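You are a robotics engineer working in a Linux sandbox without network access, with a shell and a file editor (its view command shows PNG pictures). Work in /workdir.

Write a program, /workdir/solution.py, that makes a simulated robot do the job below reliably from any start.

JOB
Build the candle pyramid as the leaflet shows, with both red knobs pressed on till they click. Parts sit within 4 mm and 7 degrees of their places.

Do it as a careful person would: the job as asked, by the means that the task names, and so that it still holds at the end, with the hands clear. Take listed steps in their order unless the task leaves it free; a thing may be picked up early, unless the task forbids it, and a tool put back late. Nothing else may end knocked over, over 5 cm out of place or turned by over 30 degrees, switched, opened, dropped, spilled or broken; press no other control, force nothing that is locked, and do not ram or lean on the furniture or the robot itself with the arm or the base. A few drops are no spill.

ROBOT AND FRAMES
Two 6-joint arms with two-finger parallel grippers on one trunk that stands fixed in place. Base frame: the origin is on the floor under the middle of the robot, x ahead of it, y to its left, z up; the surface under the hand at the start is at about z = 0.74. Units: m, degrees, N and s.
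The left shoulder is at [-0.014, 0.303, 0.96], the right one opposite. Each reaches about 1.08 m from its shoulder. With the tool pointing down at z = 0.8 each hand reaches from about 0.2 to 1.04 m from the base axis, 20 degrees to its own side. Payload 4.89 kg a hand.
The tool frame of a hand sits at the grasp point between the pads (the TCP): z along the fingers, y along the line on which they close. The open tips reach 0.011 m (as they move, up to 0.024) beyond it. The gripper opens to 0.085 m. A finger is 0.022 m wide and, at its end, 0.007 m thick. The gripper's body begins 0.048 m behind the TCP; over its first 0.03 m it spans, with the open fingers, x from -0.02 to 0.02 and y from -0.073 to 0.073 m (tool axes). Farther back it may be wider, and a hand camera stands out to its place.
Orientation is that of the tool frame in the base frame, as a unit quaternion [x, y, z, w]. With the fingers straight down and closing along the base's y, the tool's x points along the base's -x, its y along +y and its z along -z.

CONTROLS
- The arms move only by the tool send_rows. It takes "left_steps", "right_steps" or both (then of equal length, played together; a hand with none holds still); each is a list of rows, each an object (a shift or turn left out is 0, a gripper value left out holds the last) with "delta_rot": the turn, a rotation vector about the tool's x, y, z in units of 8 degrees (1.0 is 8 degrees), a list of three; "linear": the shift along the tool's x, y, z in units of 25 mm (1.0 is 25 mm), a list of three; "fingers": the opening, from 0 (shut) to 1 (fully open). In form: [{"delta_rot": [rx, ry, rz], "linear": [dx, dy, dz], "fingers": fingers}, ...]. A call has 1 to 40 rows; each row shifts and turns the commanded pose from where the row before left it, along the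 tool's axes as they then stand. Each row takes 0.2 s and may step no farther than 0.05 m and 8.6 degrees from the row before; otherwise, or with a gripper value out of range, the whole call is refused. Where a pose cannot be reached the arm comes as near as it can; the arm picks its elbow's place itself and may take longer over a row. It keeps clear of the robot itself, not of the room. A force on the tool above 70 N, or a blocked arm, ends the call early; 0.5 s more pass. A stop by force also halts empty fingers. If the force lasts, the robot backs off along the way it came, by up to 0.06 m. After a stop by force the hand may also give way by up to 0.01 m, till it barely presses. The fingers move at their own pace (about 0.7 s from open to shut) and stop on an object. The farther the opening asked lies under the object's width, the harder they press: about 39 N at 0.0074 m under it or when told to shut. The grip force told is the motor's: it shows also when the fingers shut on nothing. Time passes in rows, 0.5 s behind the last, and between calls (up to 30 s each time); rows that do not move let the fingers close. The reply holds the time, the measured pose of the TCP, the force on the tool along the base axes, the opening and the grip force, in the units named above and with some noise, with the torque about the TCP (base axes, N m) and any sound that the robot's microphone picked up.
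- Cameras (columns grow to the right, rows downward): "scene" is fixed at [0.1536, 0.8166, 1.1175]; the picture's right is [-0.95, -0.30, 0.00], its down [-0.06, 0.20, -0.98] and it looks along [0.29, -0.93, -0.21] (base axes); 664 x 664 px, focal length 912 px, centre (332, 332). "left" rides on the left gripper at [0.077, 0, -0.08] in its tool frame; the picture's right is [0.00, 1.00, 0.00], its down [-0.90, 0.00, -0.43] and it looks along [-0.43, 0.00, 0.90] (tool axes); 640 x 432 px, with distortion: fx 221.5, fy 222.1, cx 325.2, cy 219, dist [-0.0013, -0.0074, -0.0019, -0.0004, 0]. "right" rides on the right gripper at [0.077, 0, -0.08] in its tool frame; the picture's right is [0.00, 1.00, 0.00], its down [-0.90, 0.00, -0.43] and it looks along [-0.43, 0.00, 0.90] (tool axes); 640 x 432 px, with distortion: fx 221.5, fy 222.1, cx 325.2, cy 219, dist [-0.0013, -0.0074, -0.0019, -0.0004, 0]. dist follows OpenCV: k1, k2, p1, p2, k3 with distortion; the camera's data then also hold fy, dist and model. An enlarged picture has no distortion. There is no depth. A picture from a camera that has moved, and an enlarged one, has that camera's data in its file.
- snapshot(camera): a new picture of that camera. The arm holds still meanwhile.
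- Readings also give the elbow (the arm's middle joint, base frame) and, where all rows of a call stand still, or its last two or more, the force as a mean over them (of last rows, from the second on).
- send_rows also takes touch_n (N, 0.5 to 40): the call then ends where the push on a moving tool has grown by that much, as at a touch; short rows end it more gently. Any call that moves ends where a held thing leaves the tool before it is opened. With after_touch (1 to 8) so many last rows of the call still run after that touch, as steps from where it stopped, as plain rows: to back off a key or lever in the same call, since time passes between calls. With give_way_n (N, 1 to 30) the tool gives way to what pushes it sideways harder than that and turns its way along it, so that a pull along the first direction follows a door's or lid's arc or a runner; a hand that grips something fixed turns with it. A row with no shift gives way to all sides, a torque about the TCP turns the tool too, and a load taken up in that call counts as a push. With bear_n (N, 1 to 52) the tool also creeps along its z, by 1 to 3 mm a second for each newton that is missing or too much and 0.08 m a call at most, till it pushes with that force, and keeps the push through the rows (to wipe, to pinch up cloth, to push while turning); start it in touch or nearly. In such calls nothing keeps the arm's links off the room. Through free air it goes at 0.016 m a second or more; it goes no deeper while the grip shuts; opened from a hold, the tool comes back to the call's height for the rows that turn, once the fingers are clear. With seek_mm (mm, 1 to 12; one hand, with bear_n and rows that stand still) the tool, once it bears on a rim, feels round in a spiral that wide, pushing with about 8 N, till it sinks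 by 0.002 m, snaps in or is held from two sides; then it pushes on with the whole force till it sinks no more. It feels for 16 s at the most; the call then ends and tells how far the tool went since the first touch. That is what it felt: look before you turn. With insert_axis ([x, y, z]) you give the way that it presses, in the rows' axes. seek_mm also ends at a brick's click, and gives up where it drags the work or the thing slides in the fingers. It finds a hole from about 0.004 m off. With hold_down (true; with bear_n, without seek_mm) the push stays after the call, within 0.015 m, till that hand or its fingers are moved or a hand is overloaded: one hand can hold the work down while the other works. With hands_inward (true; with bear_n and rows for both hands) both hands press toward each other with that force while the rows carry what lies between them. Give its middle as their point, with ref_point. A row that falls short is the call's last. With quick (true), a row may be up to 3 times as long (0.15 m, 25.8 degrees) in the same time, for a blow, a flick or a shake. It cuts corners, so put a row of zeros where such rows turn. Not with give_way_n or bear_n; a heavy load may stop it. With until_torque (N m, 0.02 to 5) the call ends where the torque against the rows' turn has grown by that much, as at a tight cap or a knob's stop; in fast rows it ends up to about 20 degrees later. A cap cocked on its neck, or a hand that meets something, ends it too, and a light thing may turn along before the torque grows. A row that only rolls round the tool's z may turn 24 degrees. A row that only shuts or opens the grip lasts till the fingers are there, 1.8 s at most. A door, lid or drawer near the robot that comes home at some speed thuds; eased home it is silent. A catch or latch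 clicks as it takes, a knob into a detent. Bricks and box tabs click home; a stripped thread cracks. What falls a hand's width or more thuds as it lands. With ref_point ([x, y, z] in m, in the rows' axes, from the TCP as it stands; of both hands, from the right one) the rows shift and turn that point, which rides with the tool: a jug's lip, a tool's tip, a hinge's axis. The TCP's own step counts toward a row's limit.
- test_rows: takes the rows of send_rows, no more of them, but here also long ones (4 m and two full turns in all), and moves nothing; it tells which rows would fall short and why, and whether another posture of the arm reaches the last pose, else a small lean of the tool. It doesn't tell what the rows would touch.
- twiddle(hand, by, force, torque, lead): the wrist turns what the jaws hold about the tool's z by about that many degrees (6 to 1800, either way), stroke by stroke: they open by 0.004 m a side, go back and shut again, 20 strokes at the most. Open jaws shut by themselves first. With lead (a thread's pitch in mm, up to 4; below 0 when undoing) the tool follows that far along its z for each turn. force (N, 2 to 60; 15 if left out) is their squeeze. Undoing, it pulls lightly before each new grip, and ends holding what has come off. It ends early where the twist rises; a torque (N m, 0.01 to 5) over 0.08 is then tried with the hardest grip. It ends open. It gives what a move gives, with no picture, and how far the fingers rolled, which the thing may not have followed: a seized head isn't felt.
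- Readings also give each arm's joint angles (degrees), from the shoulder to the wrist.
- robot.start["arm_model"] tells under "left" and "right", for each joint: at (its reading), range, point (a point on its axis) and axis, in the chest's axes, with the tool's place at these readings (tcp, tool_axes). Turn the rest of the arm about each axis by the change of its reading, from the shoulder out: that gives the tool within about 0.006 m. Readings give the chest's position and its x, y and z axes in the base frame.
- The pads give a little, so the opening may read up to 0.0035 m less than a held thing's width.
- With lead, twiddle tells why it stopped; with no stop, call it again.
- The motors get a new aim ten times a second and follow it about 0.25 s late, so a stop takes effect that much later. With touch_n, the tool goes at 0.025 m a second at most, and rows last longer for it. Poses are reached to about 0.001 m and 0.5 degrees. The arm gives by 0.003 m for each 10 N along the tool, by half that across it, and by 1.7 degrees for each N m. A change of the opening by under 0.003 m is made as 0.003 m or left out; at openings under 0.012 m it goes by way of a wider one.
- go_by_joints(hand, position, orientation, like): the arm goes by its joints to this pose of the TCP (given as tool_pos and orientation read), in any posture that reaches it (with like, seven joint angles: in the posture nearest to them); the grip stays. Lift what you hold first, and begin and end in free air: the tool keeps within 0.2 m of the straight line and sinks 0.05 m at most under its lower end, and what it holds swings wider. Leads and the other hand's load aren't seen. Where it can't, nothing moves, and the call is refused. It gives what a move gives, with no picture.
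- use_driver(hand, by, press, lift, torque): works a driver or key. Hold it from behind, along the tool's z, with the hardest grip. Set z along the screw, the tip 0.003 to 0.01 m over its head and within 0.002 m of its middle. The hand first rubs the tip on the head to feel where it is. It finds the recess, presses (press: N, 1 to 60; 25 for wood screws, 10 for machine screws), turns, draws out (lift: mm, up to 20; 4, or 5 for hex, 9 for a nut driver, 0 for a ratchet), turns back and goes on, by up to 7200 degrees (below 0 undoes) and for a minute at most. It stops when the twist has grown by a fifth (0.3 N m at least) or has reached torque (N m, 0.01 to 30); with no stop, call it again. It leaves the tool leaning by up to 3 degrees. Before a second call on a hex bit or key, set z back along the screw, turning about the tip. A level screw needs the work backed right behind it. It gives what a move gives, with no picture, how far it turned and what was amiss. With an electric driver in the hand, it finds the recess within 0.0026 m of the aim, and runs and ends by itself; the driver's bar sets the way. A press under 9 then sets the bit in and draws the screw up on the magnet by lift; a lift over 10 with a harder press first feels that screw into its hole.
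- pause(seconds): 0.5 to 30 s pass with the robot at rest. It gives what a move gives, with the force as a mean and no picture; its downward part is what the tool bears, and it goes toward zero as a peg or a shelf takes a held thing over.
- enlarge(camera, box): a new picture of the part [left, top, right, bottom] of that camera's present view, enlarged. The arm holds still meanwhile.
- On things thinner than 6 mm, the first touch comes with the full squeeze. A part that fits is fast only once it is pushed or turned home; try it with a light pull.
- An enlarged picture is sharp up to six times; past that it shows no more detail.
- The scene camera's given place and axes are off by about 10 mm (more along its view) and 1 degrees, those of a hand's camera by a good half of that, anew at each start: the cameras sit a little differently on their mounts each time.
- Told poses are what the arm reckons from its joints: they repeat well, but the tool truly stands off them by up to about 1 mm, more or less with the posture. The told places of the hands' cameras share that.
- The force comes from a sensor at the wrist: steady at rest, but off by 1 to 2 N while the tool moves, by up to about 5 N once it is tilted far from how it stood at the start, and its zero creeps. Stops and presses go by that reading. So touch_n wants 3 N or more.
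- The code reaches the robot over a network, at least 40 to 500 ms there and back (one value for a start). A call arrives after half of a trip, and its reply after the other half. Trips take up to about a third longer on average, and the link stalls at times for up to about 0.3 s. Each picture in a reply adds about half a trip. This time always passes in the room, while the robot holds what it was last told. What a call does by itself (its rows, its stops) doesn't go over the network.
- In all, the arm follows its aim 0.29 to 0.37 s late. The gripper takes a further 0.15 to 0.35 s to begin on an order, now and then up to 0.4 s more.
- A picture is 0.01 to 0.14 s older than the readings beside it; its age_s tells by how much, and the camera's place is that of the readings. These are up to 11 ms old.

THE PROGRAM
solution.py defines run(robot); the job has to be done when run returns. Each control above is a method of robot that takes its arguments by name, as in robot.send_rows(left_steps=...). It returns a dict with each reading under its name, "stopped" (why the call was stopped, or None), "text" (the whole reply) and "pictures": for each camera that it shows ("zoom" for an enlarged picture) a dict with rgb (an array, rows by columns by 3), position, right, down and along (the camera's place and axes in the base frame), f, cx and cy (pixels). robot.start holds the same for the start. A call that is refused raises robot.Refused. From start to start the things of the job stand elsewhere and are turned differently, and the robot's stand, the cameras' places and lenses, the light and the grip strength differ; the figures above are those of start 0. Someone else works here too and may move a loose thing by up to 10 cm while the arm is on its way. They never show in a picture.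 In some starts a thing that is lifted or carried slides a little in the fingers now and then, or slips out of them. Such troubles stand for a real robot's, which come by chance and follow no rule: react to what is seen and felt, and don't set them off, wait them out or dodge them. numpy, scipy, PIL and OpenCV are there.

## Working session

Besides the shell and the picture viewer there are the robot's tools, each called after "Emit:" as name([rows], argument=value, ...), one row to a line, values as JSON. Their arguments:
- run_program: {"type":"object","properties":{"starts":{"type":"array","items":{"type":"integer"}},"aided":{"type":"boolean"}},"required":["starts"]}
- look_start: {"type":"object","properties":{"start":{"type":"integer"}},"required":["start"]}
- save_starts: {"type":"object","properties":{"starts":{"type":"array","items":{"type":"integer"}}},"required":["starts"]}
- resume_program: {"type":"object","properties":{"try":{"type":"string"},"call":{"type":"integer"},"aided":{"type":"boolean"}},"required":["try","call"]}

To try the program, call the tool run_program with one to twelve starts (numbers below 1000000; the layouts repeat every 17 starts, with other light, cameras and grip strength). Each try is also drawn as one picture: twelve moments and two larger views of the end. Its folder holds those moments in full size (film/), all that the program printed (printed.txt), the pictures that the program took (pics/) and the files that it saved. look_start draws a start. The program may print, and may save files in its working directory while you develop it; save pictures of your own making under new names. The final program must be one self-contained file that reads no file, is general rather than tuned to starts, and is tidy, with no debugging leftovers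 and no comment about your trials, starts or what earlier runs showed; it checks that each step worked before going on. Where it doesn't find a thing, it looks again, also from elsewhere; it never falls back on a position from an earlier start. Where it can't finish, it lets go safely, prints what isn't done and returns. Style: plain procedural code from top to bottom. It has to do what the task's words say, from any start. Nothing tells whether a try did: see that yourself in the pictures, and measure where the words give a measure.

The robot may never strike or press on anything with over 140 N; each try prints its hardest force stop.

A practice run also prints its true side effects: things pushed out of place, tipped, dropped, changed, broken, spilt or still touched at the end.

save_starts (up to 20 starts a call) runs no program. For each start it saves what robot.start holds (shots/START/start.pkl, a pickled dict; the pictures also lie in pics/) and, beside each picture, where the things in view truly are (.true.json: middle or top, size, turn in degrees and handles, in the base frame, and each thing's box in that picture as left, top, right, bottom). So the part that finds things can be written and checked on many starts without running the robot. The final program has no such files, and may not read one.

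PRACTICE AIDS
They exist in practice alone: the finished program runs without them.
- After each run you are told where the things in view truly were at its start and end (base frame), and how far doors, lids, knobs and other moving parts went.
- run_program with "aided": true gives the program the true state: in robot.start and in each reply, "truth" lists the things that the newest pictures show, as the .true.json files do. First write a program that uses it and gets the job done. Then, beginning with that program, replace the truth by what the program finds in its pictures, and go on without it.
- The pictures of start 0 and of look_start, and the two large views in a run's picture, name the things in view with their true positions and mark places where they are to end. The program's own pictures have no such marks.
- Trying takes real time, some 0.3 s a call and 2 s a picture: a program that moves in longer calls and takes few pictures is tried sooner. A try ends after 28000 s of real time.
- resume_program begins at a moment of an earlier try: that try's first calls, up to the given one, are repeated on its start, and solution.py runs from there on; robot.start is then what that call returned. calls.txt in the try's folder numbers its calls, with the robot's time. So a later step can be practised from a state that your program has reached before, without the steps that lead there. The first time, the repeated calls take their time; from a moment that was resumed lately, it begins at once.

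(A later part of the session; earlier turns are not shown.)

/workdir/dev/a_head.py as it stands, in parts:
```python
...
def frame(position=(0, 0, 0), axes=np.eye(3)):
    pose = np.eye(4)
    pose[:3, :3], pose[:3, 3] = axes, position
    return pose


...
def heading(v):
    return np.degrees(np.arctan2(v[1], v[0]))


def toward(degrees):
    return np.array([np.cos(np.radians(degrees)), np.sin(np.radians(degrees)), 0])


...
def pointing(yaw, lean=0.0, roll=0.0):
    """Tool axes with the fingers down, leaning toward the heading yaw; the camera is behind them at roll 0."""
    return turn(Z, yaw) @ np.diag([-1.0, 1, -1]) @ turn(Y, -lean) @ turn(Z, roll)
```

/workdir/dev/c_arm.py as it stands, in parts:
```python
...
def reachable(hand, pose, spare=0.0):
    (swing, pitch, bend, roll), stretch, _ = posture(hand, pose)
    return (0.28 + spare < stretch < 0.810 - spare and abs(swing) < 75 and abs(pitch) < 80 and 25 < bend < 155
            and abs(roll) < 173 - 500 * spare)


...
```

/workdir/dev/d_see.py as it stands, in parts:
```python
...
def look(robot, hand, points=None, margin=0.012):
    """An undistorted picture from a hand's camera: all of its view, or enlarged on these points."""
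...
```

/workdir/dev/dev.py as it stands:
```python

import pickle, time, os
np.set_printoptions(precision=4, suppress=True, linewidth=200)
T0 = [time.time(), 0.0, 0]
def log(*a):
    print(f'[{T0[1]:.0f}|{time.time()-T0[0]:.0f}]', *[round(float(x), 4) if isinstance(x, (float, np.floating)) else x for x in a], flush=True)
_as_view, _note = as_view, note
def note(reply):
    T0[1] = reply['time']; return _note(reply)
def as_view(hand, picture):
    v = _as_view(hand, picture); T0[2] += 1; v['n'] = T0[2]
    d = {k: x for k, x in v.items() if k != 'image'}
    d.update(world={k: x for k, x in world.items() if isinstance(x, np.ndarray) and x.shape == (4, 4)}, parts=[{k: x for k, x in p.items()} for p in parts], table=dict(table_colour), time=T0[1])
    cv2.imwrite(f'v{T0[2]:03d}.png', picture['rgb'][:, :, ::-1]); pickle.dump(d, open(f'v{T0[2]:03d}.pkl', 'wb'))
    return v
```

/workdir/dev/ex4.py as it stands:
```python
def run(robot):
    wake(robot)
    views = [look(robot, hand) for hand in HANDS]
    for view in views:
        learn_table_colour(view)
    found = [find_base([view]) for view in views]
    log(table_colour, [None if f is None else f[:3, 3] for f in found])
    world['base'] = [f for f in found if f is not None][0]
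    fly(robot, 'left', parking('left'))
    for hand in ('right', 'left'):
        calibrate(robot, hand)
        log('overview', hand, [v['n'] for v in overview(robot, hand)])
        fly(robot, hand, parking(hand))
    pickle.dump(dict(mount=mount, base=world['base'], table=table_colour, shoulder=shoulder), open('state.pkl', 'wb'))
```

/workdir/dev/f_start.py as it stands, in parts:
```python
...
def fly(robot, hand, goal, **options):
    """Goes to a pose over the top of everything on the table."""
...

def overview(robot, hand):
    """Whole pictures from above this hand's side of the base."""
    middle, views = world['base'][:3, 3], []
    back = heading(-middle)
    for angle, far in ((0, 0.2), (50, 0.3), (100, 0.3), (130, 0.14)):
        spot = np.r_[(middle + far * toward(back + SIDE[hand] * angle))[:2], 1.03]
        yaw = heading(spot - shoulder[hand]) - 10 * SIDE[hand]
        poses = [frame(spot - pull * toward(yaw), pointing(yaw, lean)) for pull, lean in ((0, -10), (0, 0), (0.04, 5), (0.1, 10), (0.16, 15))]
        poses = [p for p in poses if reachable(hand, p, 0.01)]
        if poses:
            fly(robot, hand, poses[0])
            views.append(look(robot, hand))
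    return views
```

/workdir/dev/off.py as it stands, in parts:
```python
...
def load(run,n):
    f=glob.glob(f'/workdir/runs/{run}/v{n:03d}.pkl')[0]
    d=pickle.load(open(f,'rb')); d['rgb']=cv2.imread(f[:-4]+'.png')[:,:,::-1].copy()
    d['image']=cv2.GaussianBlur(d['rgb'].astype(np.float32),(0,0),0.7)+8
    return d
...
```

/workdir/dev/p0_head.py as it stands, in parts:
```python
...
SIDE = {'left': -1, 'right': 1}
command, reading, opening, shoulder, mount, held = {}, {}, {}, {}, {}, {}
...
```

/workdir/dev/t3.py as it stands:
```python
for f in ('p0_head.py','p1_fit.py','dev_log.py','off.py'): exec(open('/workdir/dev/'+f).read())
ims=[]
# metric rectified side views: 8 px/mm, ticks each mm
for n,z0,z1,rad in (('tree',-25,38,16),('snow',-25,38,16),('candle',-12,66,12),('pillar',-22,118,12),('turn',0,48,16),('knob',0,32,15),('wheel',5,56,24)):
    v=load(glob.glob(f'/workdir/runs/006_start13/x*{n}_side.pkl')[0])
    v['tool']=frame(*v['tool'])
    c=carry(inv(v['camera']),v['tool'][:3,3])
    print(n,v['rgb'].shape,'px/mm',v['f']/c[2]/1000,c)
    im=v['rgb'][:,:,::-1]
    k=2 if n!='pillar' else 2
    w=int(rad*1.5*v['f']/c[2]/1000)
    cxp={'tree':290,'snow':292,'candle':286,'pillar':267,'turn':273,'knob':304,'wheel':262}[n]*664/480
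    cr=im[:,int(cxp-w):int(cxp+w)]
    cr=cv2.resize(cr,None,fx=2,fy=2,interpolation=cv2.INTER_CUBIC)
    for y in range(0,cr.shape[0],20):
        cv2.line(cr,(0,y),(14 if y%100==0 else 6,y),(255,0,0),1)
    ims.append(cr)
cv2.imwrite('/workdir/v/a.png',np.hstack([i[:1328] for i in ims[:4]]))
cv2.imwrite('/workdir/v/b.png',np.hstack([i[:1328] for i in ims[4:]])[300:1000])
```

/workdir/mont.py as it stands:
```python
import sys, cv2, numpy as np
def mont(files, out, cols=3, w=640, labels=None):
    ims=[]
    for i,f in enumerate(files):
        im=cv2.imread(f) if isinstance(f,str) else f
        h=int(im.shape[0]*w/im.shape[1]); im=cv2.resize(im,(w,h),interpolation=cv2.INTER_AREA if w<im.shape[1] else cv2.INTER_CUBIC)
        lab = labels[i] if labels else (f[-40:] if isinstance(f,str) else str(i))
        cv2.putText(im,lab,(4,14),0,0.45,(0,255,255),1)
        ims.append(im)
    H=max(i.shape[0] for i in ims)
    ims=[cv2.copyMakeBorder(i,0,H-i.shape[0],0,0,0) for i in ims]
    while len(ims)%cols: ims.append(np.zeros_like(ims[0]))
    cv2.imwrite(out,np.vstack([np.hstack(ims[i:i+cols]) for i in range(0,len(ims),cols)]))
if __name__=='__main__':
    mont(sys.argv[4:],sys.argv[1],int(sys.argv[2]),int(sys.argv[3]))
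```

```bash
cd /workdir/dev; mkdir -p old; mv ex_lib.py ex1.py ex2.py ex3.py p0_head.py p1_fit.py dev_log.py t1.py t2.py t3.py t4.py old/; cat > build.sh <<'E'
#!/bin/bash
cd /workdir/dev
cat [a-k]_*.py dev.py $@ > ../solution.py
python3 -m py_compile ../solution.py && wc -l ../solution.py
E
chmod +x build.sh; ./build.sh ex4.py; python3 - <<'E'
import pickle
d=pickle.load(open('/workdir/shots/0/start.pkl','rb'))
print(d.keys()); print(d['arm_model']['left']); print(d['text'][:1500])
import json
print(json.dumps(json.load(open('/workdir/shots/0/pics/000_scene.true.json')))[:5000])
E
```

```text
689 ../solution.py
dict_keys(['stopped', 'text', 'time', 'left_tool_pos', 'left_orientation', 'left_contact_force', 'left_ft_torque', 'left_gripper_width', 'left_gripper_force', 'left_joint angles', 'left_elbow', 'right_tool_pos', 'right_orientation', 'right_contact_force', 'right_ft_torque', 'right_gripper_width', 'right_gripper_force', 'right_joint angles', 'right_elbow', 'chest position', 'chest axes', 'pictures', 'arm_model'])
{'at': [32.26, 31.83, 0.0, 67.63, 99.49, 90.02, 32.27], 'range': [[-170.0, 170.0], [-95.0, 112.0], [0.0, 0.0], [2.0, 164.0], [-66.0, 273.0], [-170.0, 170.0], [-175.0, 175.0]], 'point': [[0.06, 0.42, 0.0], [-0.0136, 0.3033, 0.0], [-0.0136, 0.3033, 0.0], [0.2458, 0.2945, 0.3611], [0.5728, 0.0881, 0.2967], [0.505, -0.0193, 0.2967], [0.5897, -0.0727, 0.1968]], 'axis': [[0.0, 0.0, -1.0], [0.5337, 0.8457, 0.0], [0.0, 0.0, 0.0], [0.5337, 0.8457, 0.0], [-0.5337, -0.8457, 0.0], [0.8457, -0.5337, 0.0006], [-0.0007, 0.0, 1.0]], 'slides': [False, False, False, False, False, False, False], 'tcp': [0.5898, -0.0727, 0.0547], 'tool_axes': [[-1.0, -0.0002, -0.0007], [-0.0002, 1.0, 0.0], [0.0007, 0.0, -1.0]]}
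time: 0.0
left_tool_pos: [0.5897, -0.0722, 1.0148]
left_orientation: [0.0, 1.0, 0.0, 0.0]
left_contact_force: [0.0, 0.0, 0.0]
left_ft_torque: [0.0, 0.0, 0.0]
left_gripper_width: 0.0852
left_gripper_force: 0.1
left_joint angles: [32.3, 31.8, 0.0, 67.6, 99.5, 90.0, 32.3]
left_elbow: [0.2459, 0.295, 1.321]
right_tool_pos: [0.4915, -0.6393, 1.0274]
right_orientation: [-0.001, 1.0, 0.0, 0.001]
right_contact_force: [0.0, 0.0, 0.0]
right_ft_torque: [0.0, 0.0, 0.0]
right_gripper_width: 0.0852
right_gripper_force: 0.1
right_joint angles: [-43.1, -1.3, 0.0, 108.5, 107.2, 90.0, -43.2]
right_elbow: [0.058, -0.4078, 1.3849]
chest position: [-0.0, 0.0, 0.9598]
chest axes: [[1.0, 0.0004, 0.0], [-0.0004, 1.0, 0.0], [0.0, 0.0, 1.0]]
{"time_s": 0.0, "things": [{"name": "pyramid base", "centre": [0.518, -0.315, 0.751], "size": [0.184, 0.184, 0.022], "yaw": 41.0, "tilt": 0, "foot_top_z": [0.74, 0.762], "box": [254, 390, 394, 446]}, {"name": "thin candle", "centre": [0.442, -0.045, 0.778], "size": [0.014, 0.014, 0.063], "yaw": -90.0, "tilt": 0, "foot_top_z": [0.747, 0.81], "box": [304, 437, 318, 492]}, {"name": "thin candle", "centre": [0.442, -0.115, 0.778], "size": [0.014, 0.014, 0.063], "yaw": -90.0, "tilt": 0, "foot_top_z": [0.747, 0.81], "box": [325, 418, 338, 469]}, {"name": "thin candle", "centre": [0.498, -0.045, 0.778], "size": [0.014, 0.014, 0.063], "yaw": -90.0, "tilt": 0, "foot_top_z": [0.747, 0.81], "box": [256, 431, 269, 484]}, {"name": "thin candle", "centre": [0.498, -0.115, 0.778], "size": [0.014, 0.014, 0.063], "yaw": -90.0, "tilt": 0, "foot_top_z": [0.747, 0.81], "box": [279, 413, 291, 463]}, {"name": "turned pillar", "centre": [0.555, -0.02, 0.814], "size": [0.018, 0.018, 0.132], "yaw": -90.0, "tilt": 0, "foot_top_z": [0.748, 0.88], "box": [195, 373, 213, 486]}, {"name":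 "turned pillar", "centre": [0.555, -0.14, 0.814], "size": [0.018, 0.018, 0.132], "yaw": -90.0, "tilt": 0, "foot_top_z": [0.748, 0.88], "box": [240, 349, 255, 450]}, {"name": "wooden tree", "centre": [0.302, -0.012, 0.752], "size": [0.026, 0.026, 0.055], "yaw": 87.0, "tilt": 99, "foot_top_z": [0.733, 0.771], "box": [406, 508, 460, 538]}, {"name": "wooden snowman", "centre": [0.652, -0.155, 0.751], "size": [0.025, 0.025, 0.053], "yaw": 86.0, "tilt": 99, "foot_top_z": [0.732, 0.77], "box": [159, 429, 195, 450]}, {"name": "thin spindle", "centre": [0.555, -0.08, 0.817], "size": [0.008, 0.008, 0.14], "yaw": -90.0, "tilt": 0, "foot_top_z": [0.747, 0.887], "box": [223, 354, 231, 466]}, {"name": "white turntable", "centre": [0.435, -0.535, 0.767], "size": [0.1, 0.1, 0.039], "yaw": -90.0, "tilt": 0, "foot_top_z": [0.748, 0.787], "box": [384, 359, 449, 387]}, {"name": "green beam", "centre": [0.352, -0.575, 0.764], "size": [0.17, 0.024, 0.012], "yaw": -90.0, "tilt": 0, "foot_top_z": [0.758, 0.77], "box": [456, 358, 489, 392]}, {"name": "vane wheel", "centre": [0.531, -0.691, 0.778], "size": [0.164, 0.156, 0.04], "yaw": 93.0, "tilt": 0, "foot_top_z": [0.758, 0.798], "box": [335, 328, 428, 360]}, {"name": "round knob", "centre": [0.395, -0.618, 0.768], "size": [0.024, 0.024, 0.021], "yaw": 126.0, "tilt": 0, "foot_top_z": [0.758, 0.779], "box": [444, 356, 459, 370]}, {"name": "round knob", "centre": [0.345, -0.697, 0.768], "size": [0.024, 0.024, 0.021], "yaw": -114.0, "tilt": 0, "foot_top_z": [0.758, 0.779], "box": [482, 348, 496, 362]}, {"name": "green t-shirt", "centre": [0.729, -0.04, 0.775], "corners": [[0.638, -0.093, 0.747], [0.798, -0.122, 0.75], [0.826, 0.006, 0.742], [0.688, 0.068, 0.751]], "top_z": 0.86, "own_corners": [[0.631, -0.061, 0.742], [0.721, -0.075, 0.741], [0.8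, -0.11, 0.741], [0.694, 0.058, 0.741]], "lies_open": 0.22, "neck": [0.826, -0.001, 0.748], "box": [0, 364, 167, 507]}]}
```

Emit:
run_program(starts=[0,2])

```text
start 0: the program ran to its end; ended at 82 s after 43 calls; force stops 0; side effects: none; picture: runs/008_start0/film.png
truly, at the start (base frame, m): pyramid base middle [0.518, -0.315, 0.751], turned 41.0 degrees; thin candle middle [0.442, -0.045, 0.778], turned -90.0 degrees; thin candle middle [0.442, -0.115, 0.778], turned -90.0 degrees; thin candle middle [0.498, -0.045, 0.778], turned -90.0 degrees; thin candle middle [0.498, -0.115, 0.778], turned -90.0 degrees; turned pillar middle [0.555, -0.02, 0.814], turned -90.0 degrees; turned pillar middle [0.555, -0.14, 0.814], turned -90.0 degrees; wooden tree middle [0.302, -0.012, 0.752], turned 87.0 degrees; wooden snowman middle [0.652, -0.155, 0.751], turned 86.0 degrees; thin spindle middle [0.555, -0.08, 0.817], turned -90.0 degrees; white turntable middle [0.435, -0.535, 0.767], turned -90.0 degrees; green beam middle [0.352, -0.575, 0.764], turned -90.0 degrees; vane wheel middle [0.531, -0.691, 0.778], turned 93.0 degrees; round knob middle [0.395, -0.618, 0.768], turned 126.0 degrees; round knob middle [0.345, -0.697, 0.768], turned -114.0 degrees; green t-shirt middle [0.729, -0.04, 0.775], its own corners (two of the hem, then the upper outer ends) [[0.631, -0.061, 0.742], [0.721, -0.075, 0.741], [0.8, -0.11, 0.741], [0.694, 0.058, 0.741]], the middle of its top edge [0.826, -0.001, 0.748], 22% lying open
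truly, at the end (base frame, m): pyramid base middle [0.518, -0.315, 0.751], turned 41.0 degrees; thin candle middle [0.442, -0.045, 0.778], turned -90.0 degrees; thin candle middle [0.442, -0.115, 0.778], turned -90.0 degrees; thin candle middle [0.498, -0.045, 0.778], turned -90.0 degrees; thin candle middle [0.498, -0.115, 0.778], turned -90.0 degrees; turned pillar middle [0.555, -0.02, 0.814], turned -90.0 degrees; turned pillar middle [0.555, -0.14, 0.814], turned -90.0 degrees; wooden tree middle [0.302, -0.012, 0.752], turned 87.0 degrees; wooden snowman middle [0.652, -0.155, 0.751], turned 86.0 degrees; thin spindle middle [0.555, -0.08, 0.817], turned -90.0 degrees; white turntable middle [0.435, -0.535, 0.767], turned -90.0 degrees; green beam middle [0.352, -0.575, 0.764], turned -90.0 degrees; vane wheel middle [0.531, -0.691, 0.778], turned 93.0 degrees; round knob middle [0.395, -0.618, 0.768], turned 126.0 degrees; round knob middle [0.345, -0.697, 0.768], turned -114.0 degrees; large peg board middle [0.47, -0.605, 0.749], turned -90.0 degrees
[0|2] {'left': array([4.969 , 0.1222, 0.1689], dtype=float32), 'right': array([4.9545, 0.1096, 0.1676], dtype=float32)} [array([ 0.5138, -0.3169,  0.7594]), array([ 0.5245, -0.3071,  0.7607])]
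[8|8] cal right -80 [ 0.5078 -0.3728  0.9597] [ 0.5141 -0.3058  0.7607] 0.9258
[11|11] cal right -150 [ 0.5605 -0.3398  0.9507] [ 0.5092 -0.3145  0.7603] 0.9823
[17|15] cal right 0 [ 0.5167 -0.3167  0.938 ] [ 0.5256 -0.3091  0.7581] 0.968
[20|18] cal right 80 [ 0.5004 -0.2622  0.9597] [ 0.5247 -0.3208  0.7603] 0.9645
[24|21] cal right 150 [ 0.5232 -0.2902  0.9556] [ 0.5138 -0.3226  0.7593] 0.9529
[24|21] mount right [-2.7619 -8.1459 -2.956 ] [-0.123  -0.3488  0.4487] [ 0.5181 -0.3142  0.7597] 40.5658 0.9759
[37|32] overview right [8, 9, 10, 11]
[45|37] cal left 0 [ 0.414  -0.1943  0.9366] [ 0.5133 -0.3117  0.7575] 1.0
[49|41] cal left -80 [ 0.4698 -0.3432  0.96  ] [ 0.5148 -0.3195  0.76  ] 0.9645
[52|44] cal left -150 [ 0.5058 -0.3397  0.9559] [ 0.522  -0.3201  0.7612] 0.9826
[57|48] cal left 0 [ 0.4997 -0.293   0.9361] [ 0.5129 -0.3114  0.7605] 0.9882
[61|51] cal left 80 [ 0.5536 -0.2705  0.96  ] [ 0.5209 -0.308   0.7599] 0.9556
[64|54] cal left 150 [ 0.5451 -0.3056  0.9559] [ 0.5256 -0.3138  0.7606] 0.9654
[64|54] mount left [3.3665 5.4862 2.6283] [-0.0248 -0.1783  0.1608] [ 0.5188 -0.3144  0.76  ] 40.8089 0.6903
[77|64] overview left [18, 19, 20, 21]

start 2: the program ran to its end; ended at 87 s after 45 calls; force stops 0; side effects: none; picture: runs/008_start2/film.png
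truly, at the start (base frame, m): pyramid base middle [0.729, 0.023, 0.751], turned -48.0 degrees; thin candle middle [0.521, 0.175, 0.778], turned -45.0 degrees; thin candle middle [0.571, 0.125, 0.778], turned -45.0 degrees; thin candle middle [0.561, 0.214, 0.778], turned -45.0 degrees; thin candle middle [0.61, 0.165, 0.778], turned -45.0 degrees; turned pillar middle [0.583, 0.272, 0.814], turned -45.0 degrees; turned pillar middle [0.668, 0.187, 0.814], turned -45.0 degrees; wooden tree middle [0.497, 0.008, 0.751], turned -58.0 degrees; wooden snowman middle [0.664, 0.111, 0.758], turned 53.0 degrees; thin spindle middle [0.626, 0.23, 0.817], turned -45.0 degrees; white turntable middle [0.865, -0.159, 0.767], turned -38.0 degrees; green beam middle [0.845, -0.248, 0.764], turned -38.0 degrees; vane wheel middle [1.057, -0.205, 0.778], turned 145.0 degrees; round knob middle [0.926, -0.251, 0.768], turned 142.0 degrees; round knob middle [0.953, -0.282, 0.768], turned -46.0 degrees; green t-shirt middle [0.72, 0.381, 0.775], its own corners (two of the hem, then the upper outer ends) [[0.667, 0.297, 0.742], [0.74, 0.35, 0.741], [0.821, 0.382, 0.741], [0.627, 0.426, 0.741]], the middle of its top edge [0.762, 0.477, 0.748], 22% lying open
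truly, at the end (base frame, m): pyramid base middle [0.729, 0.023, 0.751], turned -48.0 degrees; thin candle middle [0.521, 0.175, 0.778], turned -45.0 degrees; thin candle middle [0.571, 0.125, 0.778], turned -45.0 degrees; thin candle middle [0.561, 0.214, 0.778], turned -45.0 degrees; thin candle middle [0.61, 0.165, 0.778], turned -45.0 degrees; turned pillar middle [0.583, 0.272, 0.814], turned -45.0 degrees; turned pillar middle [0.668, 0.187, 0.814], turned -45.0 degrees; wooden tree middle [0.497, 0.008, 0.751], turned -58.0 degrees; wooden snowman middle [0.664, 0.111, 0.758], turned 53.0 degrees; thin spindle middle [0.626, 0.23, 0.817], turned -45.0 degrees; white turntable middle [0.865, -0.159, 0.767], turned -38.0 degrees; green beam middle [0.845, -0.248, 0.764], turned -38.0 degrees; vane wheel middle [1.057, -0.205, 0.778], turned 145.0 degrees; round knob middle [0.926, -0.251, 0.768], turned 142.0 degrees; round knob middle [0.953, -0.282, 0.768], turned -46.0 degrees
[0|2] {'left': array([4.8891, 0.0902, 0.1499], dtype=float32), 'right': array([4.9383, 0.0674, 0.1379], dtype=float32)} [array([0.7261, 0.0408, 0.7583]), array([0.7244, 0.0367, 0.7612])]
[6|7] cal right 0 [ 0.5829 -0.0281  0.9351] [0.7176 0.0286 0.7615] 0.9793
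[10|11] cal right -80 [ 0.7413 -0.0134  0.9585] [0.7217 0.0152 0.765 ] 0.9708
[14|14] cal right -150 [0.7779 0.0369 0.9495] [0.7341 0.0147 0.765 ] 0.9618
[19|18] cal right 0 [0.7007 0.0286 0.9346] [0.7196 0.0288 0.7652] 0.9561
[23|21] cal right 80 [0.6932 0.0865 0.9585] [0.7318 0.0339 0.7644] 0.9613
[26|25] cal right 150 [0.7248 0.0691 0.9544] [0.7384 0.0236 0.7664] 0.94
[26|25] mount right [-5.5882  2.2046  6.7229] [-0.2977 -0.601  -0.1482] [0.7285 0.0237 0.7602] 131.9542 0.5491
[40|36] overview right [9, 10, 11, 12]
[49|43] cal left 0 [0.5809 0.0823 0.937 ] [0.7391 0.0214 0.7505] 0.9705
[56|50] cal left -150 [ 0.7607 -0.0171  0.9515] [0.7232 0.0248 0.7473] 0.9941
[62|54] cal left 0 [0.7312 0.0226 0.9388] [0.7322 0.0244 0.746 ] 0.9512
[66|57] cal left 80 [0.7398 0.0789 0.9605] [0.7307 0.0168 0.747 ] 0.9231
[69|60] cal left 150 [0.7484 0.0438 0.9564] [0.7262 0.018  0.7467] 0.9647
[69|60] mount left [ -2.1645  -1.6294 -13.5418] [-0.386  -0.1302 -0.2362] [0.729  0.0225 0.7595] 131.9708 0.9095
[82|70] overview left [19, 20, 21, 22]
```

```bash
cd /workdir; python3 mont.py v/a.png 4 480 runs/008_start0/v00{8,9}.png runs/008_start0/v01{0,1,8,9}.png runs/008_start0/v02{0,1}.png runs/008_start2/v009.png runs/008_start2/v01{0,1,2,9}.png runs/008_start2/v02{0,1,2}.png
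```

```text
(no output)
```

View /workdir/v/a.png

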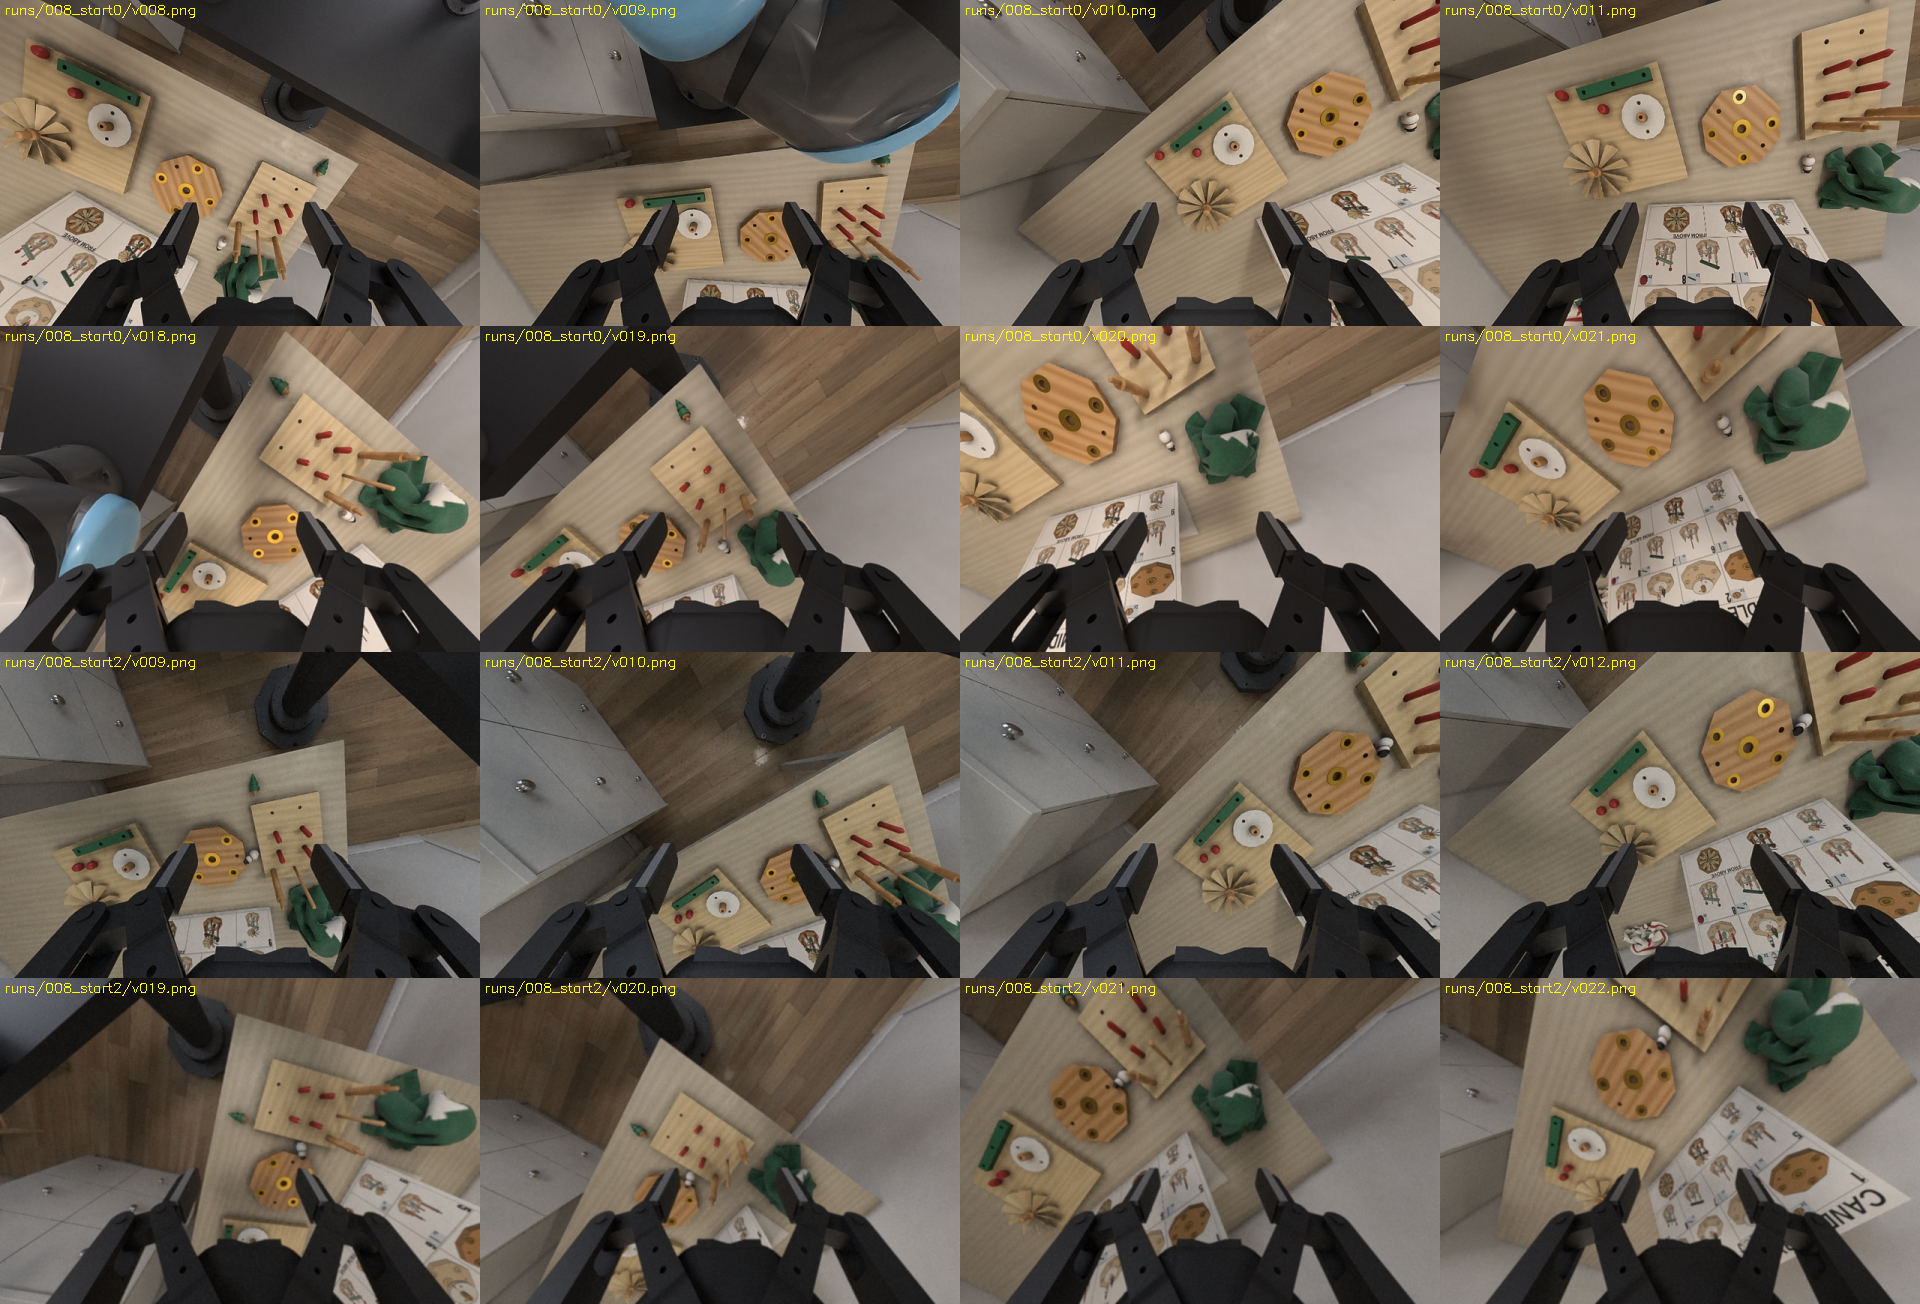

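```bash
cd /workdir/dev; python3 - <<'E'
s=open('f_start.py').read()
i=s.index('def overview'); 
s=s[:i]+'''def overview(robot, hand):
    """Whole pictures from above this hand's side of the base."""
    middle, views = world['base'][:3, 3], []
    for angle, far, lean in ((0, 0.06, 0), (30, 0.28, 12), (80, 0.32, 4), (125, 0.26, -8)):
        spot = np.r_[(middle + far * toward(heading(-middle) + SIDE[hand] * angle))[:2], 1.05]
        yaw = heading(spot - shoulder[hand]) - 10 * SIDE[hand]
        poses = [frame(spot - pull * toward(yaw), pointing(yaw, lean + 100 * pull)) for pull in (0, 0.04, 0.08, 0.12, 0.16)]
        poses = [p for p in poses if reachable(hand, p, 0.01)]
        if poses:
            fly(robot, hand, poses[0])
            views.append(look(robot, hand))
    return views
'''
open('f_start.py','w').write(s)
s=open('dev.py').read()
s=s.replace("flush=True)","file=LOGF, flush=True)").replace("def log(*a):","LOGF = open('log.txt', 'w')\ndef log(*a):")
open('dev.py','w').write(s)
E
./build.sh ex4.py
```

```text
688 ../solution.py
```

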